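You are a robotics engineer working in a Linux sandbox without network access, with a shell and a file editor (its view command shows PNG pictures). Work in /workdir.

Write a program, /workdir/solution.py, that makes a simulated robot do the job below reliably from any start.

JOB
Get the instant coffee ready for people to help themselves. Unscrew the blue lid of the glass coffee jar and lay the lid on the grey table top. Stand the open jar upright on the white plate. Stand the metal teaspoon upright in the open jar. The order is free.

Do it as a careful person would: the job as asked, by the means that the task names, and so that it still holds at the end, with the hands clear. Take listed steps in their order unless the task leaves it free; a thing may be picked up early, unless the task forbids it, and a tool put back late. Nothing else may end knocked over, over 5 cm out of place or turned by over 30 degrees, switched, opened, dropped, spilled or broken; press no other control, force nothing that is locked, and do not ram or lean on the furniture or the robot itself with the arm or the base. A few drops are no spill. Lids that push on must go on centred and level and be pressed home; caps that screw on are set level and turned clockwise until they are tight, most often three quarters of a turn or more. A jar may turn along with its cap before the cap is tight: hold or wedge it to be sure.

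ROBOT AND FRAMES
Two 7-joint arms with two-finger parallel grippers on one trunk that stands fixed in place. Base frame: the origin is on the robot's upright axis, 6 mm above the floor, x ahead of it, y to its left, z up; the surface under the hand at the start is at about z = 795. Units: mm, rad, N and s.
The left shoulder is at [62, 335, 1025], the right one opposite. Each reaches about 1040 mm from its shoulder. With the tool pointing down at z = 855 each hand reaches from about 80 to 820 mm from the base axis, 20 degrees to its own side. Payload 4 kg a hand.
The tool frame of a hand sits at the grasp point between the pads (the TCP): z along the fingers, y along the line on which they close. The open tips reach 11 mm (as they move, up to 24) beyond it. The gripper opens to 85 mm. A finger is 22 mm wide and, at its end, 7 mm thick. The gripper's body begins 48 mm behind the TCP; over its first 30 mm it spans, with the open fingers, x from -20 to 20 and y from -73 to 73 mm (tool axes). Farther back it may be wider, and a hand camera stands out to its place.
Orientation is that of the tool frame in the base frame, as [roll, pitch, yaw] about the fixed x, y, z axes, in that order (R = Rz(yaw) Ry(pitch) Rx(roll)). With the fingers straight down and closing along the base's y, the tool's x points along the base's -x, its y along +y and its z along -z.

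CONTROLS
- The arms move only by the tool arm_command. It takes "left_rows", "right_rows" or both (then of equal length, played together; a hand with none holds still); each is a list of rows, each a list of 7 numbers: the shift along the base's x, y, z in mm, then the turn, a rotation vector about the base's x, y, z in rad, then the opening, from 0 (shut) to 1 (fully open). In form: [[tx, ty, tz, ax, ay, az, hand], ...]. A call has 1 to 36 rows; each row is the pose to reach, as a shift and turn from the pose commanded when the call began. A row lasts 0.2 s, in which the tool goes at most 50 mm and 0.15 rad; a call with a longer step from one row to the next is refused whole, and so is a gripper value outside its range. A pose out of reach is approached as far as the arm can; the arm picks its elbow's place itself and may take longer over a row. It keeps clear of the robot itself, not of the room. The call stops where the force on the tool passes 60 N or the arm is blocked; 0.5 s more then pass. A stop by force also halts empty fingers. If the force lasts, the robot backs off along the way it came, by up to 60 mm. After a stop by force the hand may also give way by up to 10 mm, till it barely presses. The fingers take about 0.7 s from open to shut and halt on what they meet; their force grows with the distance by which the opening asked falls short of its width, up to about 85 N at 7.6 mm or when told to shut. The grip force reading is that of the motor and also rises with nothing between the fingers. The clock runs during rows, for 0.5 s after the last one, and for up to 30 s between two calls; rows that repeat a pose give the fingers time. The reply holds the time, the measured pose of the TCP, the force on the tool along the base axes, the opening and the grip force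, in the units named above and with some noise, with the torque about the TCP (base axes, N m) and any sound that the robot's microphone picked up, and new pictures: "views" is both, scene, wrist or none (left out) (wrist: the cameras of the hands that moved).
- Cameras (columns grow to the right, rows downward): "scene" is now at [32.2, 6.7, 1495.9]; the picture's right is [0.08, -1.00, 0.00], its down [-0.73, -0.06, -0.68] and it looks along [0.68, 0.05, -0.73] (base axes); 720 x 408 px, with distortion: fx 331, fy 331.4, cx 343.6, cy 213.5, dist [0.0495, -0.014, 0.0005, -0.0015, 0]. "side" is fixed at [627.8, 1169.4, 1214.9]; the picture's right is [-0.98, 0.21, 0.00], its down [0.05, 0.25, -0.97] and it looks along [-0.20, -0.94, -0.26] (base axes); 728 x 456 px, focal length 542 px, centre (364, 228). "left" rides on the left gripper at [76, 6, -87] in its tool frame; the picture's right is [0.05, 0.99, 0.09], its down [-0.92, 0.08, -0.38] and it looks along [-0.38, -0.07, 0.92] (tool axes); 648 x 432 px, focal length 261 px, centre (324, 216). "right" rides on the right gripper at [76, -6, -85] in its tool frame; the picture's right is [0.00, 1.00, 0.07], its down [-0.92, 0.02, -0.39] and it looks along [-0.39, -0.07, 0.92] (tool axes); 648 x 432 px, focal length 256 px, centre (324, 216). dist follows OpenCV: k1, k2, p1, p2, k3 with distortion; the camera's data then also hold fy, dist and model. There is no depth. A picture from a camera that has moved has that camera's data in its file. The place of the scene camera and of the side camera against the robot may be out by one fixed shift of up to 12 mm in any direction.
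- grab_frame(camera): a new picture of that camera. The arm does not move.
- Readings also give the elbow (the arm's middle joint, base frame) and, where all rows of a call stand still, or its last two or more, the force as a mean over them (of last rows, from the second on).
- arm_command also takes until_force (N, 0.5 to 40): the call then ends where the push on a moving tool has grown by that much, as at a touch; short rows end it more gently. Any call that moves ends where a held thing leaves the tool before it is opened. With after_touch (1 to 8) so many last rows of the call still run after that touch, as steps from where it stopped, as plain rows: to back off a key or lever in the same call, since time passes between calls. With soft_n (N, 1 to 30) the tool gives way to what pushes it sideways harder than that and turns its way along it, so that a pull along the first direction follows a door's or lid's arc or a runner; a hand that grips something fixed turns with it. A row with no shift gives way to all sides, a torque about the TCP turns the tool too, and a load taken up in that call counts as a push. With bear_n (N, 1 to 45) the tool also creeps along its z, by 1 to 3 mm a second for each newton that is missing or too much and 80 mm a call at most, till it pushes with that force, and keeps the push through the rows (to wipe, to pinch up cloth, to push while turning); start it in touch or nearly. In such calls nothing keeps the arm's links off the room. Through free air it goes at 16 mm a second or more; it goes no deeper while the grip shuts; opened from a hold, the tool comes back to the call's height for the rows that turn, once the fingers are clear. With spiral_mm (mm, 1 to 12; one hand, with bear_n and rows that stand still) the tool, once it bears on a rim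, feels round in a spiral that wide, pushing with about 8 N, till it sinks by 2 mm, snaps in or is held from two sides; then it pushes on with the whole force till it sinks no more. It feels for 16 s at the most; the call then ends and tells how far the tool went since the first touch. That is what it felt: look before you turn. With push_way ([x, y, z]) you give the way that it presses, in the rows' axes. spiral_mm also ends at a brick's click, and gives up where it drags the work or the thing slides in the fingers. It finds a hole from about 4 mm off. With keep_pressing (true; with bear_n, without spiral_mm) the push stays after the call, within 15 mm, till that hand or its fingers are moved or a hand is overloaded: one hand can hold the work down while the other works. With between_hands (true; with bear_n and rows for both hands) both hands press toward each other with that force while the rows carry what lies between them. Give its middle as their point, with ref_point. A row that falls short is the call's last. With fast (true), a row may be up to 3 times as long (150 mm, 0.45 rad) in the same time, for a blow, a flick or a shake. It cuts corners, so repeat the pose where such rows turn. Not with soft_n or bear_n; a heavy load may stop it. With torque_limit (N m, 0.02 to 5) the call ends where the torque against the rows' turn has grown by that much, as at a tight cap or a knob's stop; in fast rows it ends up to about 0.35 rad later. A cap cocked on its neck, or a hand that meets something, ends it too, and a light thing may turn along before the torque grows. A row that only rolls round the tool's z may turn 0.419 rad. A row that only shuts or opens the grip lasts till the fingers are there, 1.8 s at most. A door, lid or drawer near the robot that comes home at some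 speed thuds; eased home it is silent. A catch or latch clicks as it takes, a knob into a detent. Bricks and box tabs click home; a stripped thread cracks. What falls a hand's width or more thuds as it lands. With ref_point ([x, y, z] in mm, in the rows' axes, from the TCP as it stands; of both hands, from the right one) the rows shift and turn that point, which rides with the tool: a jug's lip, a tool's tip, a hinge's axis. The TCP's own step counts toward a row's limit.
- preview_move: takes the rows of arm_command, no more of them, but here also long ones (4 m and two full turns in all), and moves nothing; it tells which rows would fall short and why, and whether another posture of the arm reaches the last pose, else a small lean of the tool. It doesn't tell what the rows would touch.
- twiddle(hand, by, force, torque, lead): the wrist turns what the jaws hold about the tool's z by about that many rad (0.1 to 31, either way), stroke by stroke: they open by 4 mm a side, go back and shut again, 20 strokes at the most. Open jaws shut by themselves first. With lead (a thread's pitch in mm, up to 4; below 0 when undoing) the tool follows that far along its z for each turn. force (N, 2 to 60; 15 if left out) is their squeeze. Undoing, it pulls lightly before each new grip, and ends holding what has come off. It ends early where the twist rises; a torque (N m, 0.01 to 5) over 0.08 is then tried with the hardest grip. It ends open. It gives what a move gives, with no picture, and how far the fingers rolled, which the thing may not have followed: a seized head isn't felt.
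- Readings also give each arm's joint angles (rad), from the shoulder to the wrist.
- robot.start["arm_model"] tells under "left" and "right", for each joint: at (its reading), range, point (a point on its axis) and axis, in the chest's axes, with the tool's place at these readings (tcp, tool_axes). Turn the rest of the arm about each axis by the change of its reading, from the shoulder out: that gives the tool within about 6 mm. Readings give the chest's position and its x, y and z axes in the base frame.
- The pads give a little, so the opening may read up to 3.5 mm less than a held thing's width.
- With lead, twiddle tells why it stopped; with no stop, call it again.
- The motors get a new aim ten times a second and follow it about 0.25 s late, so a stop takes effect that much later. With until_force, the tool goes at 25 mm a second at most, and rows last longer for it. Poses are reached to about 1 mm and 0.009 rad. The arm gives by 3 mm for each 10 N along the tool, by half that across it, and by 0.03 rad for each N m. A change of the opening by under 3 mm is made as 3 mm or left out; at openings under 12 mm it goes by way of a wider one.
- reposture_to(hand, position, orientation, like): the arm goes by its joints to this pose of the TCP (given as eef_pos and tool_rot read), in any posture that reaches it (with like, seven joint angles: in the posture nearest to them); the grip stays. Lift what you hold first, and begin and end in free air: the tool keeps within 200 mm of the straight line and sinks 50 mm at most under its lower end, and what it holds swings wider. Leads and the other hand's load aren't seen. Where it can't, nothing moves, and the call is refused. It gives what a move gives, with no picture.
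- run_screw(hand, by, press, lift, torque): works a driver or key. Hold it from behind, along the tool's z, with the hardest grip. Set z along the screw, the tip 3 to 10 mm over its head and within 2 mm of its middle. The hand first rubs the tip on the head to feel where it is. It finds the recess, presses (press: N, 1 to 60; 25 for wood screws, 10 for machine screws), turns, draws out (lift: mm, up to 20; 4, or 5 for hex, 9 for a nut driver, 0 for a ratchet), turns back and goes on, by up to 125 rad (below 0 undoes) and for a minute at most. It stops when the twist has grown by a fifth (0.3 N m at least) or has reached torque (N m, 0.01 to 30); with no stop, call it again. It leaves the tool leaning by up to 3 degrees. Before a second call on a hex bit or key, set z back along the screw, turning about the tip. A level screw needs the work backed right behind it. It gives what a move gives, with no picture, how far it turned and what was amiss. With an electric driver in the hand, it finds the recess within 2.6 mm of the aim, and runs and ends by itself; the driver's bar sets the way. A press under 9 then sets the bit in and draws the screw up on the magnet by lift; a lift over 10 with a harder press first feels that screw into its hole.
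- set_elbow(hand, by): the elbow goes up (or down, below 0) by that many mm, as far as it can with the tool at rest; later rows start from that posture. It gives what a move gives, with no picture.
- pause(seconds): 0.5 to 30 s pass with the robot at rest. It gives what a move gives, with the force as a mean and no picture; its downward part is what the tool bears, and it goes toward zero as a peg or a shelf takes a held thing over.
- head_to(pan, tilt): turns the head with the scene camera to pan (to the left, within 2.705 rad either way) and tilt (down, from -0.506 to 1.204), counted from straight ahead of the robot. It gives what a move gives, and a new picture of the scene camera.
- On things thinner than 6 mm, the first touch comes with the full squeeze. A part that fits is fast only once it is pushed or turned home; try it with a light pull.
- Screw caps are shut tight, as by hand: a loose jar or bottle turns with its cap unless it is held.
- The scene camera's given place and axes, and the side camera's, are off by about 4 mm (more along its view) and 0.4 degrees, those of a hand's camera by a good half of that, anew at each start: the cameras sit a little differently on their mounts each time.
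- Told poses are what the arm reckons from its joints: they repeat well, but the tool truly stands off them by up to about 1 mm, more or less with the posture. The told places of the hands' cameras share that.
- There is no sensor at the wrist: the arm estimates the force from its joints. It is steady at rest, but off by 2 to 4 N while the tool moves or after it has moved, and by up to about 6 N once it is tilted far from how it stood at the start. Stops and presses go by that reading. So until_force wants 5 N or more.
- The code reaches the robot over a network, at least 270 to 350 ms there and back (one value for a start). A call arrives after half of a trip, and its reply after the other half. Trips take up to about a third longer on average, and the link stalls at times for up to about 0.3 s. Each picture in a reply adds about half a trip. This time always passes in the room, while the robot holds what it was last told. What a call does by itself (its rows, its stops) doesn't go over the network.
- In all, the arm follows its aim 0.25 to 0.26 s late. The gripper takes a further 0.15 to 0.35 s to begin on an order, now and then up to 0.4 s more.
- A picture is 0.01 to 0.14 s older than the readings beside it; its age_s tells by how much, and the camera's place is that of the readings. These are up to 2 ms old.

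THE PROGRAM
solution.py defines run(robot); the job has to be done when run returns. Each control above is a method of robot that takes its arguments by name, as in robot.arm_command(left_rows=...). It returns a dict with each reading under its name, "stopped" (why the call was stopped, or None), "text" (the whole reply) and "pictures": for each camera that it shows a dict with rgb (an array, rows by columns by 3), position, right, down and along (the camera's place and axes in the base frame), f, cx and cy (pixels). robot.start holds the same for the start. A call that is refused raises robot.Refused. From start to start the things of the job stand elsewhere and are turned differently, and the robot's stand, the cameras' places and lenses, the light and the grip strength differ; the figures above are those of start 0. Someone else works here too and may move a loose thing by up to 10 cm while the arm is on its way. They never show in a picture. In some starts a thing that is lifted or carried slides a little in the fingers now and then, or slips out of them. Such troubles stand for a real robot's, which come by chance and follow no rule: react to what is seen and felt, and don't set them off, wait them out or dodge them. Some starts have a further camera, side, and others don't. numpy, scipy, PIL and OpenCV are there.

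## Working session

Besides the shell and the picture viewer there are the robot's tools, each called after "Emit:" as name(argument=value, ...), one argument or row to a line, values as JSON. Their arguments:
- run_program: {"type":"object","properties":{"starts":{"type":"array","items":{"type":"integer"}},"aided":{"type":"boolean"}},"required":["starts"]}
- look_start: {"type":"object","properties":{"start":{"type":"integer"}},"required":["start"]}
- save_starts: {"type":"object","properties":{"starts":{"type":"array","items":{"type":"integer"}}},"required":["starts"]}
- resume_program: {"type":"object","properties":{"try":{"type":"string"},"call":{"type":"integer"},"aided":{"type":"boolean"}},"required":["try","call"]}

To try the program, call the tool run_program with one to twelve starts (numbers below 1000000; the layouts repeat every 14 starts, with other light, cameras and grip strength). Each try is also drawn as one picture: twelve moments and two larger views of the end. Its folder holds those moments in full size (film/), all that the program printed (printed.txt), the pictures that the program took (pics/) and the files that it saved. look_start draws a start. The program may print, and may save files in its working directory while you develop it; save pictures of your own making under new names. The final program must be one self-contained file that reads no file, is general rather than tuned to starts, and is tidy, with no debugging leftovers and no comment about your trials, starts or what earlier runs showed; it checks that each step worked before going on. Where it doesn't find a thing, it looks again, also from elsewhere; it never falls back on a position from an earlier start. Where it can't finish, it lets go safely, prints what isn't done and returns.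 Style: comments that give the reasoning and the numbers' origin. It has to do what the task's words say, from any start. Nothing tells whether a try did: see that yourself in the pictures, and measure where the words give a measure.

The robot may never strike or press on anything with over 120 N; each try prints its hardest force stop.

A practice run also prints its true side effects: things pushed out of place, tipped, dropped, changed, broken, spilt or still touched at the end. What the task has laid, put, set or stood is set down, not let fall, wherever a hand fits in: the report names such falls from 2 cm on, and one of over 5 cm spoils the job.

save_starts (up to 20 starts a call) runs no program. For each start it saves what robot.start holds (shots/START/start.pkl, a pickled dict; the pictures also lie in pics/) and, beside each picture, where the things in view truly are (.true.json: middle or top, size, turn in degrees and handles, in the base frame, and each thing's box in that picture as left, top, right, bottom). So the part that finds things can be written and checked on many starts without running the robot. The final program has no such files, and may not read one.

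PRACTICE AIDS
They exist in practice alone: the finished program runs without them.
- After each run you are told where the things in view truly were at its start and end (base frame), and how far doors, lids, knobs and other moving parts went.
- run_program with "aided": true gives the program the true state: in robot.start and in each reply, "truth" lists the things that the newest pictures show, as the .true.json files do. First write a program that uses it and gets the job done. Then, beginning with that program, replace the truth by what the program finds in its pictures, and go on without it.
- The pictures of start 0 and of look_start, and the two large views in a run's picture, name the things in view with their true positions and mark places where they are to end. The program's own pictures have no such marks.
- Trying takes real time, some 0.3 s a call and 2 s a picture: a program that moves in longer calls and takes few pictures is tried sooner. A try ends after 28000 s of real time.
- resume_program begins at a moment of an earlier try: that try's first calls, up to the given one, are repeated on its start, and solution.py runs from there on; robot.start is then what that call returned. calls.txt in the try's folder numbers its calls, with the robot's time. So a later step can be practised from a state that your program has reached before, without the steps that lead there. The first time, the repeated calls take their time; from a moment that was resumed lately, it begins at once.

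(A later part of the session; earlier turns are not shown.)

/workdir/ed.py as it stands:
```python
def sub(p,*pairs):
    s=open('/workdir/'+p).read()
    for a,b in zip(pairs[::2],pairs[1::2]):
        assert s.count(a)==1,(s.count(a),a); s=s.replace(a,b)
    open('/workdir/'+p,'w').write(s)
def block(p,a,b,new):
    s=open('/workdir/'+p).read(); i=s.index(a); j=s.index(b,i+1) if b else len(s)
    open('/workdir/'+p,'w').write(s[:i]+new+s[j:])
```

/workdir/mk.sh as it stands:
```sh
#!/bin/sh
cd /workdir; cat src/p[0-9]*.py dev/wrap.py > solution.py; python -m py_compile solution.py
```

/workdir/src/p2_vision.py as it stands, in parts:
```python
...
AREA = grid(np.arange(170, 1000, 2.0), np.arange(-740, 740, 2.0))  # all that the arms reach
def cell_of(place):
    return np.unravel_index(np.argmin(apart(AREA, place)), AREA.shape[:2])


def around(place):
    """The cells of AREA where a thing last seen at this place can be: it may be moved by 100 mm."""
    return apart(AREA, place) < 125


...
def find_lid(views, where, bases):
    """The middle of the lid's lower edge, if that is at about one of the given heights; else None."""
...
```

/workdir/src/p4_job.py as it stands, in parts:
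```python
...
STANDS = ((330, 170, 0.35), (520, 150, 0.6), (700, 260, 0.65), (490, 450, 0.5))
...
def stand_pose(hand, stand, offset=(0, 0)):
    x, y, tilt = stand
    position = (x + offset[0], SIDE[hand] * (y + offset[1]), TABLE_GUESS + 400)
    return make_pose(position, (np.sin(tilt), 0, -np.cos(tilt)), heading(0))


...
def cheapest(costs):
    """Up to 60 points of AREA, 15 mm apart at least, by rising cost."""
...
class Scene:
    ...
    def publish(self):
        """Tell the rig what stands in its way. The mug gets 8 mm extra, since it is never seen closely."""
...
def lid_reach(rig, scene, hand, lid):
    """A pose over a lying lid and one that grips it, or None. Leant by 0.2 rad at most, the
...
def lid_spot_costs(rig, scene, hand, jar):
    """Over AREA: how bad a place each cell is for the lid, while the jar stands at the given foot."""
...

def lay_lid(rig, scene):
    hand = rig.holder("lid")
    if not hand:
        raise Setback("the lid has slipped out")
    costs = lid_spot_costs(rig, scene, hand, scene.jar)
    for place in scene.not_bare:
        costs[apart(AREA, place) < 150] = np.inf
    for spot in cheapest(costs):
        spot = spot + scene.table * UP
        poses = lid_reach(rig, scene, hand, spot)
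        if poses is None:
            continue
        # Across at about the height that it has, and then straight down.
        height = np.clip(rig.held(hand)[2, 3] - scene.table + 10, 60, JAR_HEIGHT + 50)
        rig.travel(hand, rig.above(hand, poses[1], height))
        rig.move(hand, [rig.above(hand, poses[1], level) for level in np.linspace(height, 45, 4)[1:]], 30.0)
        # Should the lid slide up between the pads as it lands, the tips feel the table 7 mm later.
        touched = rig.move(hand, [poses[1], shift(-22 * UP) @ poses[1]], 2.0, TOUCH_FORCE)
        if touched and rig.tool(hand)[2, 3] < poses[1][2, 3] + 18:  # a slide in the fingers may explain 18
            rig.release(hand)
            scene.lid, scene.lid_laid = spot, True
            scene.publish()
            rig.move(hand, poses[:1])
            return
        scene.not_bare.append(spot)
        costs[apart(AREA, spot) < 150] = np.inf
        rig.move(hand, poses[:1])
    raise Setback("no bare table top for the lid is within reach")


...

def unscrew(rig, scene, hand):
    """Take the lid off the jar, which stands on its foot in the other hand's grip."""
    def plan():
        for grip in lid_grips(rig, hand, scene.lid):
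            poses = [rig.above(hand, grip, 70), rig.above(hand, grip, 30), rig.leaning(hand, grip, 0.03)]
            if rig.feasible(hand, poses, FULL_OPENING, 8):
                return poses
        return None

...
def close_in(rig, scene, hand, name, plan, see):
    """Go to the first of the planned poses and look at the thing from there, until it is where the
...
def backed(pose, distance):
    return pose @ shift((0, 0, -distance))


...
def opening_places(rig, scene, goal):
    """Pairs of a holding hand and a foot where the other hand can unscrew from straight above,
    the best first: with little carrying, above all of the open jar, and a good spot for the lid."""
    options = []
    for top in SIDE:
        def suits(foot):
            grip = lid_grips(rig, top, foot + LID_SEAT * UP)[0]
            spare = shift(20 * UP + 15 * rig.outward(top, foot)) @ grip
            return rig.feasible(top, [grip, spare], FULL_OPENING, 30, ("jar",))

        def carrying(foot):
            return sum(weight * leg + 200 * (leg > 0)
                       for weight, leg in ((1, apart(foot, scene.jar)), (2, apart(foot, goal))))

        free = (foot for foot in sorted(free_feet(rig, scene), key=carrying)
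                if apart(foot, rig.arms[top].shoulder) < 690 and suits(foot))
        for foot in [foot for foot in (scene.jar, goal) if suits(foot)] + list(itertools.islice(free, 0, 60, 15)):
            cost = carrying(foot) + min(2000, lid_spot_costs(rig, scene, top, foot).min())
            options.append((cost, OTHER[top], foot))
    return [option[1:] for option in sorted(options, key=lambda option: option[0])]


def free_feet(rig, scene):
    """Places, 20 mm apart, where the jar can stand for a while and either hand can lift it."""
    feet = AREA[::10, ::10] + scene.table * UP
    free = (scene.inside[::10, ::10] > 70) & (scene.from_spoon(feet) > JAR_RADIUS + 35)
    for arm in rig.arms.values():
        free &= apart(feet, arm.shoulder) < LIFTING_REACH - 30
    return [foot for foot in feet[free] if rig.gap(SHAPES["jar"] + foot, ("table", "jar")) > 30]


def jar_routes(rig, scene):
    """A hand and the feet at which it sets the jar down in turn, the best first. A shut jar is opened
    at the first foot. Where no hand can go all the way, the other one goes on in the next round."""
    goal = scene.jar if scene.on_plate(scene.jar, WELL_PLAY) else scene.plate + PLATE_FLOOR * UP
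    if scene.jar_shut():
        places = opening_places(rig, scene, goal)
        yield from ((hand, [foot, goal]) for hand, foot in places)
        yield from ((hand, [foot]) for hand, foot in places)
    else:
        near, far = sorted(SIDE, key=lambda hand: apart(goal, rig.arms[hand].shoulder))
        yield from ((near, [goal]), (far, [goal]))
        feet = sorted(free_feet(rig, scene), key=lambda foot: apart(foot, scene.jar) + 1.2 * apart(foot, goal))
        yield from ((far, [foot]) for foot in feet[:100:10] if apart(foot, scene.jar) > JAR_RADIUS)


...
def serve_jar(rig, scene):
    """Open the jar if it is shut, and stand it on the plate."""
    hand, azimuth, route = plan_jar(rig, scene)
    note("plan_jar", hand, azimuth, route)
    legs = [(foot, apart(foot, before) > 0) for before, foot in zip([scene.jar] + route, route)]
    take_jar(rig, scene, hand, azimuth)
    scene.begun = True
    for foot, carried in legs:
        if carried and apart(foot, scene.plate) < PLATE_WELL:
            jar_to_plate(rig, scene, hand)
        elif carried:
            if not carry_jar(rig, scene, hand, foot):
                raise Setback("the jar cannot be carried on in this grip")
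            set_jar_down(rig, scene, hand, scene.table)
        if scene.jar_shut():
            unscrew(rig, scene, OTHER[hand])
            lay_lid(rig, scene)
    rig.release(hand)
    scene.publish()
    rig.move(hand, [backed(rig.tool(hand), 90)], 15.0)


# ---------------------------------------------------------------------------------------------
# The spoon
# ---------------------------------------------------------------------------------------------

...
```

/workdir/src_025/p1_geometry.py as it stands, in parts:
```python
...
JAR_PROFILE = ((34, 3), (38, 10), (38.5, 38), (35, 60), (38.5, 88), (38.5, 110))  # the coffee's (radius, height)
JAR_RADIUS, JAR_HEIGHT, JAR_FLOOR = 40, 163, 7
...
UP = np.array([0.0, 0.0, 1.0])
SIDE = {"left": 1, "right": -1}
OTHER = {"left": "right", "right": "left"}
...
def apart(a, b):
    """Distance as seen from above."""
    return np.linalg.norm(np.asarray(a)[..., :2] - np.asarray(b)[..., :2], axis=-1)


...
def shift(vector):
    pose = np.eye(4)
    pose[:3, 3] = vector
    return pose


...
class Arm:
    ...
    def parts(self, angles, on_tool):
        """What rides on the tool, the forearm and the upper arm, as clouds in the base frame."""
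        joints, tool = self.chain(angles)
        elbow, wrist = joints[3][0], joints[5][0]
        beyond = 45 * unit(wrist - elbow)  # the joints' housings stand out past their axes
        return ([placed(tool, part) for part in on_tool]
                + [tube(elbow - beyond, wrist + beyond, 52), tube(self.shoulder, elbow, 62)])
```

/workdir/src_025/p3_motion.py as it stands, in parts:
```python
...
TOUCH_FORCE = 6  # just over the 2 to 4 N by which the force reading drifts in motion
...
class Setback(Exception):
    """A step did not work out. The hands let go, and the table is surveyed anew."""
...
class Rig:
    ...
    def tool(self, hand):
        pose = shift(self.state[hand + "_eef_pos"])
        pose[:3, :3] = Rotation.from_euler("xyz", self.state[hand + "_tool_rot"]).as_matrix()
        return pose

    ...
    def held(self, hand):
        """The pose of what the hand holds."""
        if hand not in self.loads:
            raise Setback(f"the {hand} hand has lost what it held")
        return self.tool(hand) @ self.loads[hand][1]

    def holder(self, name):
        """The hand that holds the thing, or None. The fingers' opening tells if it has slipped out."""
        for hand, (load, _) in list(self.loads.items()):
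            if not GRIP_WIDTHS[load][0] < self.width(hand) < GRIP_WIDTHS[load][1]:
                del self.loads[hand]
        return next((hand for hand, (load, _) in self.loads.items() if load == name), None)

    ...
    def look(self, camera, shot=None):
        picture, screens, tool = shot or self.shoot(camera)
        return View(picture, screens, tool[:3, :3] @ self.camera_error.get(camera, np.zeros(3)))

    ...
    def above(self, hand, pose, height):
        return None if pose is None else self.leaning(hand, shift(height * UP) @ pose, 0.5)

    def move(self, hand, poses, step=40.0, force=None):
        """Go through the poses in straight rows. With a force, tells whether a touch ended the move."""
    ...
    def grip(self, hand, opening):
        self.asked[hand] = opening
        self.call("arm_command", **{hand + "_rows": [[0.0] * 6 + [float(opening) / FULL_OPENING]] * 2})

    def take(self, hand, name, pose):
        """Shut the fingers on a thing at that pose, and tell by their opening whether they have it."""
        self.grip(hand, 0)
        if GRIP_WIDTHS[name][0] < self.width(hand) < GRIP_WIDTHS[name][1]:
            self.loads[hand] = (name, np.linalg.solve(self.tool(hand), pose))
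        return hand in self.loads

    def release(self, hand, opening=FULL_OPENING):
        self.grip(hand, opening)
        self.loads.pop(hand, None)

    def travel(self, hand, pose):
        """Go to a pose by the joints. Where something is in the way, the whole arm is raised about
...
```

```bash
cd /workdir && rm -rf src_026 && cp -r src src_026 && PYTHONPATH=. python - <<'EOF'
from ed import *
sub('src/p2_vision.py',
'''    return np.unravel_index(np.argmin(apart(AREA, place)), AREA.shape[:2])
''','''    cell = np.round((place[:2] - AREA[0, 0, :2]) / 2).astype(int)
    return tuple(np.clip(cell, 0, np.subtract(AREA.shape[:2], 1)))
''')
block('src/p4_job.py','def lay_lid(rig, scene):','def unscrew(', '''def leave_lid(rig, scene, hand, spot):
    """Let go, and check that the lid has stayed behind. It can cling to a finger, so the hand first
    rises by no more than the lid may fall."""
    down = rig.tool(hand)
    for _ in range(3):
        rig.release(hand)
        rig.move(hand, [rig.above(hand, down, 45)], 25.0)
        scene.lid = find_lid([rig.look(hand)], apart(AREA, spot) < 30, [scene.table])
        if scene.lid is not None:
            scene.lid_laid = True
            scene.publish()
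            rig.move(hand, [rig.above(hand, down, 70)])
            return
        rig.move(hand, [down], 4.0, TOUCH_FORCE)
        rig.grip(hand, 0)
    raise Setback("the lid does not stay where it is laid")


def lay_lid(rig, scene):
    """Tells whether there was bare table top within the hand's reach."""
    hand = rig.holder("lid")
    if not hand:
        raise Setback("the lid has slipped out")
    costs = lid_spot_costs(rig, scene, hand, scene.jar)
    for place in scene.not_bare:
        costs[apart(AREA, place) < 150] = np.inf
    # The hand is a column 400 mm tall and, with its margin, 80 mm in radius.
    other_arm = np.vstack(rig.parts(OTHER[hand]))
    in_the_way = cKDTree(other_arm[other_arm[:, 2] < scene.table + 400, :2])
    costs[np.isfinite(in_the_way.query(AREA[..., :2], distance_upper_bound=80)[0])] = np.inf
    for spot in cheapest(costs):
        spot = spot + scene.table * UP
        poses = lid_reach(rig, scene, hand, spot)
        if poses is None:
            continue
        # Across at about the height that it has, and then straight down.
        height = np.clip(rig.held(hand)[2, 3] - scene.table + 10, 60, JAR_HEIGHT + 50)
        rig.travel(hand, rig.above(hand, poses[1], height))
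        rig.move(hand, [rig.above(hand, poses[1], level) for level in np.linspace(height, 45, 4)[1:]], 30.0)
        # Should the lid slide up between the pads as it lands, the tips feel the table 7 mm later.
        touched = rig.move(hand, [poses[1], shift(-22 * UP) @ poses[1]], 2.0, TOUCH_FORCE)
        if touched and rig.tool(hand)[2, 3] < poses[1][2, 3] + 18:  # a slide in the fingers may explain 18
            leave_lid(rig, scene, hand, spot)
            return True
        scene.not_bare.append(spot)
        costs[apart(AREA, spot) < 150] = np.inf
        rig.move(hand, poses[:1])
    return False


def move_lid(rig, scene):
    """Lay the lid on bare table top, from the hand or from where it has come to lie."""
    if not rig.holder("lid"):
        near, far = sorted(SIDE, key=lambda hand: apart(scene.lid, rig.arms[hand].shoulder))
        hand = near if lid_reach(rig, scene, near, scene.lid) else far

        def plan():
            return lid_reach(rig, scene, hand, scene.lid)

        def see():
            return find_lid([rig.look(hand)], around(scene.lid), [scene.lid[2]])

        poses = close_in(rig, scene, hand, "lid", plan, see)
        rig.move(hand, poses, 5.0, TOUCH_FORCE)  # the plate's rim may stop a finger up to 10 mm short
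        if rig.tool(hand)[2, 3] > poses[1][2, 3] + 10 or not rig.take(hand, "lid", shift(scene.lid)):
            raise Setback("the fingers did not get round the lid")
        scene.lid_laid = False
        scene.publish()
        rig.move(hand, poses[:1])
    if not lay_lid(rig, scene):
        raise Setback("no bare table top for the lid is within reach")


''')
sub('src/p4_job.py',
'''            unscrew(rig, scene, OTHER[hand])
            lay_lid(rig, scene)
    rig.release(hand)
    scene.publish()
    rig.move(hand, [backed(rig.tool(hand), 90)], 15.0)
''','''            unscrew(rig, scene, OTHER[hand])
            if not lay_lid(rig, scene):
                break
    rig.release(hand)
    scene.publish()
    rig.move(hand, [backed(rig.tool(hand), 90)], 15.0)
    if rig.holder("lid"):  # this arm was in the lid's way
        rig.travel(hand, stand_pose(hand, STANDS[-1]))
        move_lid(rig, scene)
''',
'''    the best first: with little carrying, above all of the open jar, and a good spot for the lid."""
    options = []
    for top in SIDE:
''','''    the best first: with little carrying, above all of the open jar, and a good spot for the lid."""
    def carrying(foot):
        legs = (apart(foot, scene.jar), 2 * apart(foot, goal))
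        return sum(leg + 200 * (leg > 0) for leg in legs) + all(legs) * paper_cost(scene, foot)

    options = []
    for top in SIDE:
''',
'''        def carrying(foot):
            return sum(weight * leg + 200 * (leg > 0)
                       for weight, leg in ((1, apart(foot, scene.jar)), (2, apart(foot, goal))))

''','',
'''def free_feet(rig, scene):
''','''def paper_cost(scene, foot):
    """A jar that stands on a sheet can drag it askew, which is worth a detour of 150 mm."""
    return 150 * (scene.room[cell_of(foot)] < JAR_PROFILE[0][0])


def free_feet(rig, scene):
''',
'''        feet = sorted(free_feet(rig, scene), key=lambda foot: apart(foot, scene.jar) + 1.2 * apart(foot, goal))
''','''        feet = sorted(free_feet(rig, scene),
                      key=lambda foot: apart(foot, scene.jar) + 1.2 * apart(foot, goal) + paper_cost(scene, foot))
''')
EOF
./mk.sh; cat dev/fake.py; cat dev/wrap.py
```

```text
# kinematic dry run of the planner on true and random layouts
import sys,json
OFFLINE=True
exec(open('/workdir/dev/off.py').read())
def note(*a):
    if a[0]=='plan_jar': W['log'].append(f"H={a[1][0]} az{a[2]:.1f} {['plate' if apart(p,W['plate'])<1 else 'stay' if apart(p,W['jar'])<1 else str(p[:2]) for p in a[3]]}")
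ST=pickle.load(open('/workdir/shots/0/start.pkl','rb')); W={}
class Fake:
    class Refused(Exception): pass
    def __init__(s):
        s.start=dict(ST); s.s=dict(ST); s.arms={h:Arm(ST,h) for h in SIDE}; s.n=0
        for a in s.arms.values(): a.low=a.low-.15; a.high=a.high+.15
    def put(s,h,T,q):
        s.s=dict(s.s); s.s[h+'_eef_pos']=T[:3,3].tolist(); s.s[h+'_tool_rot']=Rotation.from_matrix(T[:3,:3]).as_euler('xyz'); s.s[h+'_joint angles']=q; s.s['stopped']=None
    def reposture_to(s,hand,position,orientation,like):
        s.n+=1; s.put(hand,s.arms[hand].chain(np.array(like))[1],like); return s.s
    def head_to(s,**k): return s.s
    def twiddle(s,hand,**k): s.s=dict(s.s,stopped=None); return s.s
    def arm_command(s,until_force=None,**k):
        s.n+=1; h='left' if 'left_rows' in k else 'right'; rig=W['rig']; T0=rig.tool(h)
        for r in k[h+'_rows']:
            T=shift(r[:3])@turn(r[3:6],T0[:3,3])@T0; q=s.arms[h].solve(T,s.s[h+'_joint angles'])
            if q is None: W['log'].append('!rowreach:'+sys._getframe(3).f_code.co_name); q=s.s[h+'_joint angles']
            elif np.abs(q-s.s[h+'_joint angles']).max()>.5: W['log'].append('!jump:'+sys._getframe(3).f_code.co_name)
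            s.put(h,T,q)
            low=placed(T,np.vstack(hand_parts(round(rig.width(h))))); fl=W['z']
            if h in rig.loads:
                low=np.vstack([low,placed(T@rig.loads[h][1],SHAPES[rig.loads[h][0]])]); fl+=5*(apart(T[:3,3],W['plate'])<60)
            if until_force and low[:,2].min()<fl-1 and r[2]<0: s.s['stopped']='force'; break
        w=r[6]*85; f=sys._getframe(3)
        if w>0: s.s[h+'_grip_width']=w
        elif f.f_code.co_name=='take': s.s[h+'_grip_width']={'jar':75,'lid':65,'spoon':5}[f.f_locals['name']]
        return s.s
def rect(c,a,d,w): return np.minimum(d/2-np.abs((AREA-c)@heading(a)),w/2-np.abs((AREA-c)@heading(a+np.pi/2)))
def fake_survey(self,*a):
    W['rig']=self.rig
    if self.table is None:
        self.table=W['z']; self.jar=W['jar']; self.lid=W['jar']+141*UP; self.plate=W['plate']; self.mug=W['mug']; self.spoon=W['spoon']; self.spoons=[self.spoon]
        self.inside=rect(W['T'][:3,3],W['a'],600,1200)
    r=self.inside-4
    for p in W['papers']: r=np.minimum(r,-rect(p,W['a'],279,216)-8)
    for p,rad in((self.plate,125),(self.jar,65),(self.mug[:3,3],70)): r=np.minimum(r,apart(AREA,p)-rad)
    self.room=np.minimum(r,self.from_spoon(AREA)-22); self.ever_room=np.maximum(self.ever_room,self.room); self.publish(); W['scene']=self
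Scene.survey=fake_survey
Rig.look=Rig.shoot=lambda *a:None
_i=Rig.__init__
def init(self,r): _i(self,r); W['rig']=self
Rig.__init__=init
find_lid=lambda *a:W['scene'].lid
find_clear_jar=find_jar=lambda *a:W['scene'].jar
find_plate=lambda *a:W['scene'].plate
find_spoons=lambda *a:[(W['scene'].spoon,1)]
fit_spoon=lambda v,g:(W['rig'].held(W['rig'].holder('spoon')),1)
_pp=pass_spoon
def pass_spoon(rig,g,*a):
    W['log'].append('A=%s lean%.2f beta%s'%(g[0],np.arccos(min(1,-rig.loads[g][1][2,2])),grip_angle(rig,W['scene'],OTHER[g]))); return _pp(rig,g,*a)
_fs=lay_spoon; _rel=Rig.release; _w=watch
def rel(self,h,*a):
    if h in self.loads: W['last']=self.held(h)
    _rel(self,h,*a)
Rig.release=rel
def lay_spoon(rig,scene,h):
    _fs(rig,scene,h); scene.spoon=shift(np.append(W['last'][:2,3],scene.table))@turn(bearing(W['last'][:,0])*UP); scene.spoons=[scene.spoon]; W['log'].append(f'FETCH {h[0]} {scene.spoon[:2,3]}')
def watch(*a):
    r=_w(*a)
    if r is None: W['log'].append('!nowatch%d'%len(a[4]))
    return r
def print(*a): W['log'].append(' '.join(map(str,a))[:60])
def layout(seed):
    g=np.random.default_rng(seed); u=g.uniform; z=u(788,808)
    while True:
        a=np.radians(u(-7,7))+np.pi*(g.random()<.25); T=shift((u(450,625),u(-125,100),z))@turn(a*UP)
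        P=dict(jar=(u(60,240),u(-240,200)),plate=(u(150,207),u(30,380)),mug=(u(125,246),u(-510,-375)),spoon=(u(75,250),u(-330,0)))
        P={k:placed(T,(*v,0)) for k,v in P.items()}; S=shift(P['spoon'])@turn(u(0,7)*UP); e=placed(S,[(-70,0,0),(70,0,0)]); M=shift(P['mug'])@turn(u(0,7)*UP)
        if apart(P['jar'],P['plate'])>190 and apart(P['jar'],P['mug'])>160 and from_line(P['jar'],*e)>80 and from_line(P['plate'],*e)>115 and from_line(P['mug'],*e)>95 and max(apart(p,(0,0)) for k,p in P.items() if k!='mug')<880: break
    if seed>=1000:
        while True:
            P['spoon']=placed(T,(u(-200,250),u(-100,500),0)); S=shift(P['spoon'])@turn(u(0,7)*UP); e=placed(S,[(-70,0,0),(70,0,0)])
            if from_line(P['jar'],*e)>80 and from_line(P['plate'],*e)>105: break
    W.clear(); W.update(P,z=z,T=T,a=a,spoon=S,mug=M,log=[],papers=[placed(T,p) for p in((-120,400,0),(-120,130,0),(u(-120,-20),u(-220,-130),0),(u(-140,-20),-450,0))])
if __name__=='__main__':
  for seed in eval(sys.argv[1]):
    layout(seed); t0=time.time(); f=Fake(); run(f); L=list(dict.fromkeys(W['log']))
    ok=not any(x.startswith(('Set','Not','!')) for x in L)
    if not ok or len(sys.argv)>2: sys.stdout.write(f"{seed} J{W['jar'][:2]} P{W['plate'][:2]} S{W['spoon'][:2,3]}@{np.degrees(bearing(W['spoon'][:,0])):.0f} M{W['mug'][:2,3]} n{f.n} {time.time()-t0:.0f}s "+' | '.join(x[:4] if x.startswith('Done') else x for x in L)+'\n'); sys.stdout.flush()


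# ======================= development wrapper (not part of the final program) =======================
import pickle, time, traceback
np.set_printoptions(precision=1, suppress=True, linewidth=250, legacy='1.25')
_LOG = open('log.txt', 'w') if not globals().get('OFFLINE') else None
_TRUTH = {}
def _fmt(x):
    if isinstance(x, (float, np.floating)): return '%.2f' % x
    if isinstance(x, (list, tuple)): return '(' + ' '.join(map(_fmt, x)) + ')'
    return str(x)
def _err(scene, name):
    t = _TRUTH.get({'jar': 'coffee jar', 'plate': 'side plate', 'spoon': 'teaspoon'}.get(name, name)); v = getattr(scene, name)
    if v is None: return name + ' None'
    p = v[:3, 3] if v.ndim == 2 else v
    if not t: return f'{name} {p}' + (' yaw %.0f' % np.degrees(bearing(v[:, 0])) if v.ndim == 2 else '')
    return f"{name} {p} err {p - np.array(t['centre'][:2] + [t['foot_top_z'][0]])}" + (' dyaw %.0f' % np.degrees(wrap(bearing(v[:, 0]) - np.radians(t['yaw']))) if v.ndim == 2 else '')
def note(*a):
    if a[0] == 'survey': a = ('SURVEY z', a[1].table, *[_err(a[1], n) + ';' for n in ('jar', 'lid', 'plate', 'spoon', 'mug')])
    if a[0] == 'close_in': a = ('CLOSE', _err(a[2], a[1]))
    print(' '.join(map(_fmt, a)), file=_LOG, flush=True)
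class _Spy:
    def __init__(s, r): s.r = r; s.start = r.start; s.Refused = r.Refused; s.n = 0; s.rec = [('start', {}, s.pack(r.start))]; s.see(r.start)
    def pack(s, o):
        o = dict(o); o['pictures'] = {k: dict(v, rgb=cv2.imencode('.png', v['rgb'])[1].tobytes()) for k, v in (o.get('pictures') or {}).items()}; return o
    def see(s, o):
        for t in o.get('truth') or []:
            old = _TRUTH.get(t['name']); _TRUTH[t['name']] = t
            if 'centre' in t and old and (np.abs(np.subtract(t['centre'], old['centre'])).max() > 2 or abs(t.get('tilt', 0) - old.get('tilt', 0)) > 2): note('   TRUTH', t['name'], t['centre'], t.get('yaw'), t.get('tilt'))
    def __getattr__(s, name):
        def f(**k):
            s.n += 1
            try: o = getattr(s.r, name)(**k)
            except s.r.Refused as e:
                note(f'#{s.n}', name, 'REFUSED', str(e)[:200]); s.rec.append((name, k, str(e))); raise
            s.rec.append((name, k, s.pack(o)))
            h = k.get('hand') or ('left' if 'left_rows' in k else 'right'); who = '/'.join(x.name for x in traceback.extract_stack()[-5:-1] if x.name not in ('call', 'run', '_real_run'))
            if 'time_s' in o:
                note(f'#{s.n} t{o["time_s"]:.0f}', who, h[0].upper(), np.array(o[h + '_eef_pos']), 'F', np.array(o[h + '_ft_force']), 'w', o[h + '_grip_width'], o[h + '_grasp_force'], 'q', np.array(o[h + '_joint angles']), 'STOP ' + o['stopped'][:150] if o['stopped'] else '', *[f'{x}={o[x]}' for x in o if 'sound' in x or 'hear' in x])
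            else: note(f'#{s.n}', name, k)
            s.see(o)
            return o
        return f
_real_run = run
def run(robot):
    spy = _Spy(robot); t0 = time.time(); c0 = time.process_time()
    try: _real_run(spy)
    finally:
        pickle.dump(spy.rec, open('rec.pkl', 'wb')); print('calls', spy.n, 'real %.0f cpu %.0f' % (time.time() - t0, time.process_time() - c0))
```

```bash
cd /workdir && PYTHONPATH=. python - <<'EOF'
from ed import *
sub('dev/fake.py',"find_lid=lambda *a:W['scene'].lid","find_lid=lambda v,w,b:W['scene'].lid if W['scene'].lid is not None else AREA[w].mean(0)+b[0]*UP")
EOF
nproc; (for r in "range(0,15)" "range(15,30)" "range(30,45)" "range(45,60)"; do timeout 550 python dev/fake.py "$r" v > "/tmp/fk_$r.txt" 2>&1 & done; wait); cat /tmp/fk_range*.txt | cut -c1-230
```

```text
2
0 J[227.4  43.7] P[ 249.2 -151.2] S[380.2 109.2]@13 M[237.6 470.6] n62 4s H=l az-2.2 ['plate', 'plate'] | A=l lean0.00 beta0 | Done
1 J[ 724.1 -196.1] P[751.3 247.1] S[ 738.6 -289.1]@33 M[ 730.7 -506.3] n63 8s H=l az-1.1 ['[610.  20.]', 'plate'] | A=r lean0.00 beta0 | Done
2 J[ 649.3 -156.5] P[625.3 128.6] S[ 558. -182.]@-92 M[ 649.  -433.6] n61 4s H=r az1.0 ['plate', 'plate'] | A=r lean0.00 beta0 | Done
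3 J[ 687.7 -141.8] P[729.1 172.5] S[ 704.9 -302. ]@-125 M[ 661. -569.] n63 5s H=l az-1.1 ['stay', 'plate'] | A=r lean0.00 beta0 | Done
4 J[591.6 124.8] P[623.2 347.2] S[ 623.2 -175.8]@-44 M[ 656. -376.] n69 9s H=l az-1.2 ['[530. 120.]', 'plate'] | A=r lean0.00 beta0 | Done
5 J[606.6  37.7] P[672.8 377.8] S[ 784.2 -207.7]@-1 M[ 703.7 -378.4] n69 8s H=l az-1.2 ['[570.  80.]', 'plate'] | A=r lean0.05 beta0 | Done
6 J[691.5 147.2] P[694.5 358.5] S[ 726.6 -238.2]@33 M[ 636.1 -410.8] n67 10s H=l az-1.0 ['[570.  60.]', 'plate'] | A=r lean0.00 beta0 | Done
7 J[ 605.2 -216.7] P[683.3 265.8] S[ 692.9 -193.9]@-96 M[ 706.6 -489.1] n60 5s H=r az1.0 ['plate', 'plate'] | A=r lean0.00 beta0 | Done
8 J[ 606.  -293.9] P[662.1  94.2] S[ 572.9 -110.3]@-71 M[ 696.4 -490.3] n61 4s H=r az1.0 ['plate', 'plate'] | A=r lean0.00 beta0 | Done
9 J[321.8  36.1] P[ 272.4 -181.2] S[425.6 263.4]@22 M[361.  478.5] n62 4s H=l az-1.9 ['plate', 'plate'] | A=l lean0.00 beta0 | Done
10 J[ 756.4 -260.9] P[705.4 285.5] S[ 672.6 -214.4]@-140 M[ 728.  -450.6] n77 12s H=r az0.6 ['[670. 120.]'] | H=l az-1.0 ['plate'] | A=r lean0.00 beta0 | Done
11 J[384.7 -56.1] P[ 422.5 -268.3] S[448.4 203.6]@115 M[439.4 529.4] n59 3s H=l az-1.8 ['plate', 'plate'] | A=l lean0.00 beta0 | Done
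12 J[ 386.5 -112. ] P[ 363.2 -405. ] S[280.5 228.2]@103 M[198.4 435.4] n61 4s H=l az-1.8 ['plate', 'plate'] | A=l lean0.15 beta0 | Done
13 J[722.6 -57.7] P[615.1 252.7] S[ 738.6 -390.4]@176 M[ 779.9 -556. ] n59 4s H=r az1.0 ['plate', 'plate'] | A=r lean0.00 beta0 | Done
14 J[450.  129.7] P[ 363.4 -129.8] S[482.9 372.6]@-11 M[387.1 513. ] n60 4s H=r az1.7 ['plate', 'plate'] | A=l lean0.00 beta0 | Done
15 J[ 677.9 -182.6] P[718.2  24.4] S[ 715.2 -273.2]@167 M[ 753.7 -600.4] n60 5s H=l az-1.2 ['stay', 'plate'] | A=r lean0.00 beta0.1 | Done
16 J[ 587.5 -117. ] P[648.2 381.8] S[670.  -15.2]@141 M[ 652.4 -312.7] n65 9s H=l az-1.4 ['stay', 'plate'] | A=r lean0.00 beta0 | Done
17 J[ 639.1 -138.8] P[722.4 194.8] S[ 669.5 -392.9]@40 M[ 601.5 -561.2] n62 5s H=l az-1.3 ['stay', 'plate'] | A=r lean0.00 beta0 | Done
18 J[ 822.4 -128. ] P[785.8 293.9] S[ 810.  -321.8]@7 M[ 749.4 -521. ] n77 13s H=r az0.8 ['[690. 140.]'] | H=l az-1.0 ['plate'] | A=r lean0.15 beta0.1 | Done
19 J[689.8 169.8] P[610.9 432.3] S[559.4  26.3]@-11 M[ 609.3 -408.7] n70 14s H=l az-0.9 ['[530. 120.]', 'plate'] | A=r lean0.00 beta0 | Done
20 J[529.3 -79. ] P[618.8 185.4] S[ 645.8 -212.3]@119 M[ 622.9 -454.1] n60 4s H=r az1.4 ['plate', 'plate'] | A=r lean0.00 beta0 | Done
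21 J[625.5 103.1] P[657.5 322.5] S[615.6 -71. ]@127 M[ 784.1 -342.2] n67 10s H=l az-1.2 ['[550. 100.]', 'plate'] | A=r lean0.00 beta0 | Done
22 J[ 778.8 -118.6] P[797.3 299. ] S[786.2 -25.5]@24 M[ 883.  -356.1] n67 14s H=l az-1.0 ['[630.   0.]', 'plate'] | A=r lean0.25 beta0.1 | Done
23 J[251.2 165.7] P[ 317.3 -264.2] S[323.2 326. ]@-178 M[272.4 469.4] n63 4s H=l az-2.0 ['plate', 'plate'] | A=l lean0.05 beta0 | Done
24 J[417.6 -84.9] P[ 340.2 -324.7] S[305.8  43.2]@33 M[325.7 458.4] n61 4s H=l az-1.8 ['plate', 'plate'] | A=l lean0.00 beta0 | Done
25 J[ 712.1 -290.9] P[794.3  13.4] S[ 826.3 -184.5]@12 M[ 803.  -565.9] n64 5s H=r az0.8 ['[690. 160.]', 'plate'] | A=r lean0.30 beta0.3 | Done
26 J[ 812.9 -196.4] P[817.3 223.5] S[ 695.5 -153.4]@96 M[ 813.2 -444.2] n76 9s H=r az0.8 ['[670. 100.]'] | H=l az-1.1 ['plate'] | A=r lean0.00 beta0.2 | Done
27 J[315.4 329.1] P[339.4 -40.6] S[402.  135.4]@4 M[288.4 550.5] n65 3s H=r az1.9 ['plate', 'plate'] | A=l lean0.00 beta0 | Done
28 J[484.6 191.8] P[367.4 -86.1] S[344.1 194.7]@118 M[362.2 520.6] n61 2s H=r az1.6 ['plate', 'plate'] | A=l lean0.00 beta0 | Done
29 J[315.8 -39.8] P[ 244.8 -224.7] S[357.5 227. ]@-71 M[307.4 426.6] n61 2s H=l az-2.0 ['plate', 'plate'] | A=l lean0.00 beta0 | Done
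30 J[577.8 268.4] P[659.  441.4] S[ 642.5 -176.2]@174 M[ 670.1 -356.5] n71 12s H=l az-1.0 ['[550. 100.]', 'plate'] | A=r lean0.00 beta0 | Done
31 J[ 576.5 -195.9] P[731.1 381. ] S[768.2 -95.4]@84 M[ 648.  -417.5] n68 10s H=l az-1.4 ['[610.  20.]', 'plate'] | A=r lean0.10 beta0 | Done
32 J[ 499.2 -274.9] P[645.9 232.2] S[ 614.6 -323.4]@-160 M[ 553.6 -540. ] n60 5s H=r az1.2 ['plate', 'plate'] | A=r lean0.00 beta0 | Done
33 J[741.7  56. ] P[788.6 328.7] S[830.2 -73.8]@-81 M[ 802.9 -410.5] n69 14s H=l az-1.0 ['[610.   0.]', 'plate'] | A=r lean0.35 beta0.1 | Done
34 J[ 719.6 -208.5] P[604.7 245.7] S[ 709.9 -338.2]@-17 M[ 727.2 -481.1] n60 5s H=r az0.9 ['plate', 'plate'] | A=r lean0.00 beta0 | Done
35 J[370.1  55.4] P[ 415.6 -255.8] S[472.3 210. ]@-165 M[319.3 438.7] n59 4s H=l az-1.8 ['plate', 'plate'] | A=l lean0.00 beta0 | Done
36 J[ 436.3 -140.3] P[ 277.3 -320.9] S[414.3 127.3]@53 M[310.  386.7] n62 4s H=l az-1.7 ['plate', 'plate'] | A=l lean0.00 beta0 | Done
37 J[ 687.6 -136.1] P[771.7  44.9] S[ 632.7 -336.4]@8 M[ 787.5 -533.9] n63 4s H=l az-1.1 ['[ 670. -100.]', 'plate'] | A=r lean0.00 beta0.2 | Done
38 J[731.1 -85.1] P[705.2 177.6] S[ 699.2 -226.8]@-83 M[ 672.6 -567.2] n63 4s H=r az0.9 ['[630.  20.]', 'plate'] | A=r lean0.00 beta0 | Done
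39 J[ 712.8 -304.3] P[705.5 292.8] S[ 628.6 -106.1]@-95 M[ 682.8 -483.7] n76 15s H=r az0.5 ['[590. 120.]'] | H=l az-1.2 ['plate'] | A=r lean0.00 beta0 | Done
40 J[687.7  10.4] P[618.2 278.8] S[560.  -84.8]@17 M[ 697.  -453.8] n59 3s H=r az1.1 ['plate', 'plate'] | A=r lean0.00 beta0 | Done
41 J[ 697.  -170.4] P[669.9 190.4] S[ 588.3 -179.2]@100 M[ 653.6 -354.5] n60 4s H=r az-0.5 ['plate', 'plate'] | A=r lean0.00 beta0 | Done
42 J[640.7 143. ] P[655.6 418.8] S[ 558.3 -121.6]@18 M[ 666.8 -358.3] n69 10s H=l az-1.1 ['[530. 120.]', 'plate'] | A=r lean0.00 beta0 | Done
43 J[704.3 -83.6] P[731.2 240.2] S[813.3  16.2]@-161 M[ 789.7 -360.9] n67 5s H=l az-1.2 ['[610.  20.]', 'plate'] | A=r lean0.40 beta0 | Done
44 J[ 823.6 -269.1] P[804.4 168.3] S[ 765.2 -117. ]@12 M[ 796.3 -480.7] n76 7s H=r az0.7 ['[650.  80.]'] | H=l az-1.1 ['plate'] | A=r lean0.05 beta0.2 | Done
45 J[343.6 115.7] P[ 271.6 -167.5] S[301.3 266.3]@124 M[326.8 403.4] n63 5s H=r az1.9 ['stay', 'plate'] | A=l lean0.10 beta0 | Done
46 J[637.5 114.1] P[773.5 273. ] S[713.3   1.1]@22 M[ 732.9 -326.1] n66 12s H=l az-1.1 ['[570.  40.]', 'plate'] | A=r lean0.05 beta0.1 | Done
47 J[670.3 104.9] P[732.1 298.3] S[816.7  56. ]@-71 M[ 707.  -332.2] n68 11s H=l az-1.1 ['[570.  80.]', 'plate'] | A=r lean0.45 beta0 | Done
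48 J[786.4  46.4] P[744.6 326. ] S[ 665.5 -149.2]@151 M[ 733.6 -470.3] n68 12s H=l az-0.9 ['[590.  60.]', 'plate'] | A=r lean0.00 beta0 | Done
49 J[ 452.1 -201.9] P[ 349.2 -438.1] S[407.2   2.5]@116 M[386.  326.4] n60 4s H=l az-1.6 ['plate', 'plate'] | A=l lean0.00 beta0 | Done
50 J[ 779.4 -156.5] P[743.5 174. ] S[ 744.8 -288.4]@133 M[ 794.1 -580.8] n63 5s H=l az-0.9 ['[ 670. -100.]', 'plate'] | A=r lean0.00 beta0 | Done
51 J[ 608.5 -142.1] P[718.8 106.1] S[ 746.2 -236.7]@-138 M[ 680.8 -436.6] n60 4s H=l az-1.3 ['stay', 'plate'] | A=r lean0.00 beta0 | Done
52 J[686.6 -61.8] P[599.9 116.8] S[ 614.3 -289.6]@32 M[ 697.7 -385.8] n60 4s H=r az1.1 ['plate', 'plate'] | A=r lean0.00 beta0 | Done
53 J[786.6  28.5] P[782.2 287.6] S[ 747.9 -226.4]@-108 M[ 856.2 -559.7] n67 10s H=l az-0.9 ['[590.  60.]', 'plate'] | A=r lean0.00 beta0.1 | Done
54 J[ 409.3 -160. ] P[ 395.3 -460.6] S[350.2 176.1]@70 M[311.3 339.2] n60 6s H=l az-1.8 ['plate', 'plate'] | A=l lean0.00 beta0 | Done
55 J[ 810.5 -172.1] P[799.5 310.6] S[804.3  34.2]@116 M[ 740.9 -433.3] n79 12s H=r az0.7 ['[690. 180.]'] | H=l az-0.9 ['plate'] | A=r lean0.40 beta0.1 | Done
56 J[681.7  12.1] P[773.9 211.9] S[749.7 -63.7]@25 M[ 672.7 -523.3] n63 6s H=l az-1.2 ['[610.  20.]', 'plate'] | A=r lean0.10 beta0.1 | Done
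57 J[342.2  81.8] P[ 311.7 -372.9] S[290.7 244.4]@1 M[282.3 431.3] n64 3s H=l az-1.8 ['plate', 'plate'] | A=l lean0.15 beta0 | Done
58 J[391.7 162.6] P[ 349.1 -162.7] S[363.2  70.2]@169 M[210.  479.3] n62 3s H=l az-1.6 ['plate', 'plate'] | A=l lean0.00 beta0 | Done
59 J[408.6 146.5] P[ 316.5 -165.5] S[294.7 194.1]@-157 M[242.7 349. ] n62 3s H=l az-1.6 ['plate', 'plate'] | A=l lean0.05 beta0 | Done
```

```bash
cd /workdir && ./mk.sh; ls runs 2>/dev/null | tail -3; ls; cat lg.sh; cat dev/ends.py
```

```text
028_start51
029_start51
030_start51
__pycache__
dev
ed.py
fin.sh
lg.sh
mk.sh
mont.py
pics
runs
shots
show.py
solution.py
src
src_016
src_017
src_020
src_025
src_026
start0
sv.py
#!/bin/sh
# lg.sh run from to : compact log between call numbers
awk -v a=$2 -v b=$3 '/^#/{n=substr($1,2)+0} n>=a&&n<=b' /workdir/runs/$1/log.txt | grep -v "survey/travel" | sed -E 's/ q \[[^]]*\]//; s/the force on the tool changed.*/force/; s/; the commanded pose.*//; s/stopped //; s/grab_frame \{.camera.: /pic /; s/\.00//g; s/  +/ /g; s/\[ /[/g; s/serve_[a-z]*\///' | cut -c1-${4:-170}
import cv2,glob,sys,numpy as np
ims=[]
for d in sorted(glob.glob(f'/workdir/runs/{sys.argv[1]}_start*')):
    f=sorted(glob.glob(d+'/pics/*scene.png'))[-1]; im=cv2.imread(f); h,w=im.shape[:2]
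    im=cv2.resize(im[int(h*.1):int(h*.8),int(w*.17):int(w*.83)],(470,282),interpolation=cv2.INTER_AREA)
    cv2.putText(im,d.split('_')[-1],(3,14),0,.5,(0,0,255),2); ims.append(im)
while len(ims)%3: ims.append(ims[0]*0)
cv2.imwrite('/tmp/a.png',np.vstack([np.hstack(ims[i:i+3]) for i in range(0,len(ims),3)]))
```

Emit:
run_program(
  starts=[51,55,37,41,47,46],
  aided=true,
)

```text
start 51: the program ran to its end; ended at 351 s after 125 calls; force stops 0; side effects: none; picture: runs/031_start51/film.png
truly, at the start (base frame, mm): coffee jar middle [632.0, -65.0, 872.0], turned -165.0 degrees; sorting table top top [454.0, -9.0, 790.0], turned -91.0 degrees; side plate middle [646.0, 331.0, 800.0], turned -25.0 degrees; teaspoon middle [601.0, -222.0, 797.0], turned 165.0 degrees; lid middle [632.0, -65.0, 944.0], turned -85.0 degrees; original contract middle [405.0, -151.0, 792.0], turned -97.0 degrees; requisition form middle [336.0, 123.0, 790.0], its own corners [[206.0, 242.0, 790.0], [188.0, 27.0, 790.0], [466.0, 4.0, 790.0], [484.0, 219.0, 790.0]], 100% lying open
truly, at the end (base frame, mm): coffee jar middle [650.0, 331.0, 878.0], turned -140.0 degrees; sorting table top top [454.0, -9.0, 790.0], turned -91.0 degrees; side plate middle [646.0, 331.0, 800.0], turned -25.0 degrees; teaspoon middle [654.0, 325.0, 880.0], turned -105.0 degrees; blank paper block middle [378.0, -471.0, 805.0], turned -89.0 degrees; mug middle [665.0, -424.0, 838.0], turned -136.0 degrees; lid middle [587.0, -315.0, 803.0], turned -39.0 degrees; circular middle [340.0, 393.0, 790.0], its own corners [[196.0, 496.0, 790.0], [204.0, 280.0, 790.0], [483.0, 291.0, 790.0], [475.0, 506.0, 790.0]], 100% lying open
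Done: the lid lies on the table, and the jar stands on the plate with the spoon in it.
calls 125 real 742 cpu 34

start 55: the program ran to its end; ended at 538 s after 199 calls; force stops 0; side effects: plate was pushed out of place; picture: runs/031_start55/film.png
truly, at the start (base frame, mm): coffee jar middle [684.0, -80.0, 883.0], turned -60.0 degrees; sorting table top top [513.0, 0.0, 801.0], turned -94.0 degrees; side plate middle [717.0, 375.0, 811.0], turned 169.0 degrees; teaspoon middle [603.0, -205.0, 808.0], turned 82.0 degrees; lid middle [684.0, -80.0, 955.0], turned -46.0 degrees; original contract middle [422.0, -108.0, 803.0], turned -95.0 degrees; requisition form middle [404.0, 139.0, 802.0], its own corners [[282.0, 266.0, 802.0], [250.0, 53.0, 802.0], [526.0, 12.0, 802.0], [558.0, 225.0, 802.0]], 100% lying open; blank paper block middle [380.0, -446.0, 816.0], turned -101.0 degrees
truly, at the end (base frame, mm): coffee jar middle [669.0, 407.0, 889.0], turned -26.0 degrees; sorting table top top [513.0, 0.0, 801.0], turned -94.0 degrees; side plate middle [673.0, 405.0, 811.0], turned 167.0 degrees; teaspoon middle [671.0, 401.0, 893.0], turned -124.0 degrees; blank paper block middle [380.0, -446.0, 816.0], turned -101.0 degrees; circular middle [425.0, 408.0, 802.0], its own corners [[288.0, 520.0, 802.0], [283.0, 304.0, 802.0], [562.0, 297.0, 802.0], [567.0, 512.0, 802.0]], 100% lying open; mug middle [717.0, -366.0, 849.0], turned -90.0 degrees
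Setback: stopped in row 5 (right hand): the held thing left the tool; the commanded pose is now the measured one
Done: the lid lies on the table, and the jar stands on the plate with the spoon in it.
calls 199 real 1210 cpu 59

start 37: the program ran to its end; ended at 441 s after 157 calls; force stops 0; side effects: none; picture: runs/031_start37/film.png
truly, at the start (base frame, mm): coffee jar middle [632.0, -65.0, 872.0], turned -165.0 degrees; sorting table top top [454.0, -9.0, 790.0], turned -91.0 degrees; side plate middle [646.0, 331.0, 800.0], turned -25.0 degrees; teaspoon middle [601.0, -222.0, 797.0], turned 165.0 degrees; lid middle [632.0, -65.0, 944.0], turned -85.0 degrees; original contract middle [405.0, -151.0, 792.0], turned -97.0 degrees; requisition form middle [336.0, 123.0, 790.0], its own corners [[206.0, 242.0, 790.0], [188.0, 27.0, 790.0], [466.0, 4.0, 790.0], [484.0, 219.0, 790.0]], 100% lying open
truly, at the end (base frame, mm): coffee jar middle [649.0, 330.0, 878.0], turned -140.0 degrees; sorting table top top [454.0, -9.0, 790.0], turned -91.0 degrees; side plate middle [646.0, 331.0, 800.0], turned -25.0 degrees; teaspoon middle [646.0, 322.0, 880.0], turned -102.0 degrees; blank paper block middle [378.0, -471.0, 805.0], turned -89.0 degrees; mug middle [665.0, -424.0, 838.0], turned -136.0 degrees; lid middle [581.0, -311.0, 803.0], turned -36.0 degrees; circular middle [340.0, 393.0, 790.0], its own corners [[196.0, 496.0, 790.0], [204.0, 280.0, 790.0], [483.0, 290.0, 790.0], [475.0, 506.0, 790.0]], 100% lying open
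Setback: stopped (right hand): the held thing left the tool; the commanded pose is now the measured one
Done: the lid lies on the table, and the jar stands on the plate with the spoon in it.
calls 157 real 927 cpu 47

start 41: the program ran to its end; ended at 374 s after 133 calls; force stops 0; side effects: none; picture: runs/031_start41/film.png
truly, at the start (base frame, mm): coffee jar middle [684.0, -80.0, 883.0], turned -60.0 degrees; sorting table top top [513.0, 0.0, 801.0], turned -94.0 degrees; side plate middle [717.0, 375.0, 811.0], turned 169.0 degrees; teaspoon middle [603.0, -205.0, 808.0], turned 82.0 degrees; lid middle [684.0, -80.0, 955.0], turned -46.0 degrees; requisition form middle [404.0, 139.0, 802.0], its own corners [[282.0, 266.0, 802.0], [250.0, 53.0, 802.0], [526.0, 12.0, 802.0], [558.0, 225.0, 802.0]], 100% lying open; original contract middle [422.0, -108.0, 803.0], turned -95.0 degrees; circular middle [425.0, 408.0, 802.0], its own corners [[288.0, 520.0, 802.0], [283.0, 304.0, 802.0], [562.0, 297.0, 802.0], [567.0, 512.0, 802.0]], 100% lying open; blank paper block middle [380.0, -446.0, 816.0], turned -101.0 degrees
truly, at the end (base frame, mm): coffee jar middle [719.0, 376.0, 889.0], turned -34.0 degrees; sorting table top top [513.0, 0.0, 801.0], turned -94.0 degrees; side plate middle [717.0, 375.0, 811.0], turned 169.0 degrees; teaspoon middle [723.0, 370.0, 893.0], turned -86.0 degrees; blank paper block middle [380.0, -446.0, 816.0], turned -101.0 degrees; circular middle [425.0, 408.0, 802.0], its own corners [[288.0, 520.0, 802.0], [283.0, 304.0, 802.0], [562.0, 297.0, 802.0], [567.0, 512.0, 802.0]], 100% lying open; mug middle [717.0, -366.0, 849.0], turned -90.0 degrees
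Done: the lid lies on the table, and the jar stands on the plate with the spoon in it.
calls 133 real 812 cpu 40

start 47: the program ran to its end; ended at 631 s after 252 calls; force stops 0; side effects: none; picture: runs/031_start47/film.png
truly, at the start (base frame, mm): coffee jar middle [436.0, 226.0, 881.0], turned 20.0 degrees; sorting table top top [597.0, -17.0, 799.0], turned 87.0 degrees; side plate middle [430.0, -225.0, 809.0], turned 99.0 degrees; teaspoon middle [413.0, 70.0, 806.0], turned 104.0 degrees; lid middle [436.0, 226.0, 954.0], turned 108.0 degrees; mug middle [433.0, 394.0, 847.0], turned 81.0 degrees
truly, at the end (base frame, mm): coffee jar middle [429.0, -220.0, 887.0], turned 13.0 degrees; sorting table top top [597.0, -17.0, 799.0], turned 87.0 degrees; side plate middle [430.0, -225.0, 809.0], turned 99.0 degrees; teaspoon middle [438.0, -217.0, 885.0], turned 39.0 degrees; mug middle [433.0, 394.0, 847.0], turned 81.0 degrees; circular middle [697.0, -423.0, 800.0], its own corners [[836.0, -530.0, 799.0], [836.0, -314.0, 800.0], [557.0, -315.0, 799.0], [557.0, -531.0, 799.0]], 100% lying open
Setback: the fingers missed the spoon
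Setback: stopped in row 5 (left hand): the held thing left the tool; the commanded pose is now the measured one
Setback: the spoon has slipped out
Setback: the fingers missed the spoon
Setback: the spoon is not where it was
Done: the lid lies on the table, and the jar stands on the plate with the spoon in it.
calls 252 real 1338 cpu 84

start 46: the program ran to its end; ended at 401 s after 152 calls; force stops 0; side effects: none; picture: runs/031_start46/film.png
truly, at the start (base frame, mm): coffee jar middle [678.0, -154.0, 889.0], turned -7.0 degrees; sorting table top top [457.0, -55.0, 808.0], turned -91.0 degrees; side plate middle [663.0, 181.0, 818.0], turned -128.0 degrees; teaspoon middle [531.0, -125.0, 815.0], turned 70.0 degrees; requisition form middle [339.0, 77.0, 808.0], its own corners [[210.0, 197.0, 808.0], [191.0, -19.0, 808.0], [469.0, -43.0, 808.0], [488.0, 172.0, 808.0]], 100% lying open; original contract middle [354.0, -268.0, 810.0], turned -72.0 degrees; circular middle [344.0, 347.0, 808.0], its own corners [[201.0, 450.0, 808.0], [208.0, 234.0, 808.0], [487.0, 244.0, 808.0], [479.0, 460.0, 808.0]], 100% lying open
truly, at the end (base frame, mm): coffee jar middle [664.0, 180.0, 896.0], turned -5.0 degrees; sorting table top top [457.0, -55.0, 808.0], turned -91.0 degrees; side plate middle [663.0, 181.0, 818.0], turned -128.0 degrees; teaspoon middle [660.0, 173.0, 900.0], turned -157.0 degrees; mug middle [598.0, -566.0, 855.0], turned -135.0 degrees; lid middle [601.0, 350.0, 821.0], turned -37.0 degrees; blank paper block middle [318.0, -520.0, 823.0], turned -82.0 degrees; circular middle [344.0, 347.0, 808.0], its own corners [[201.0, 450.0, 808.0], [208.0, 234.0, 808.0], [487.0, 244.0, 808.0], [479.0, 460.0, 808.0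]], 100% lying open; original contract middle [354.0, -268.0, 810.0], turned -72.0 degrees
Setback: the jar is not where it was
Done: the lid lies on the table, and the jar stands on the plate with the spoon in it.
calls 152 real 910 cpu 44
```

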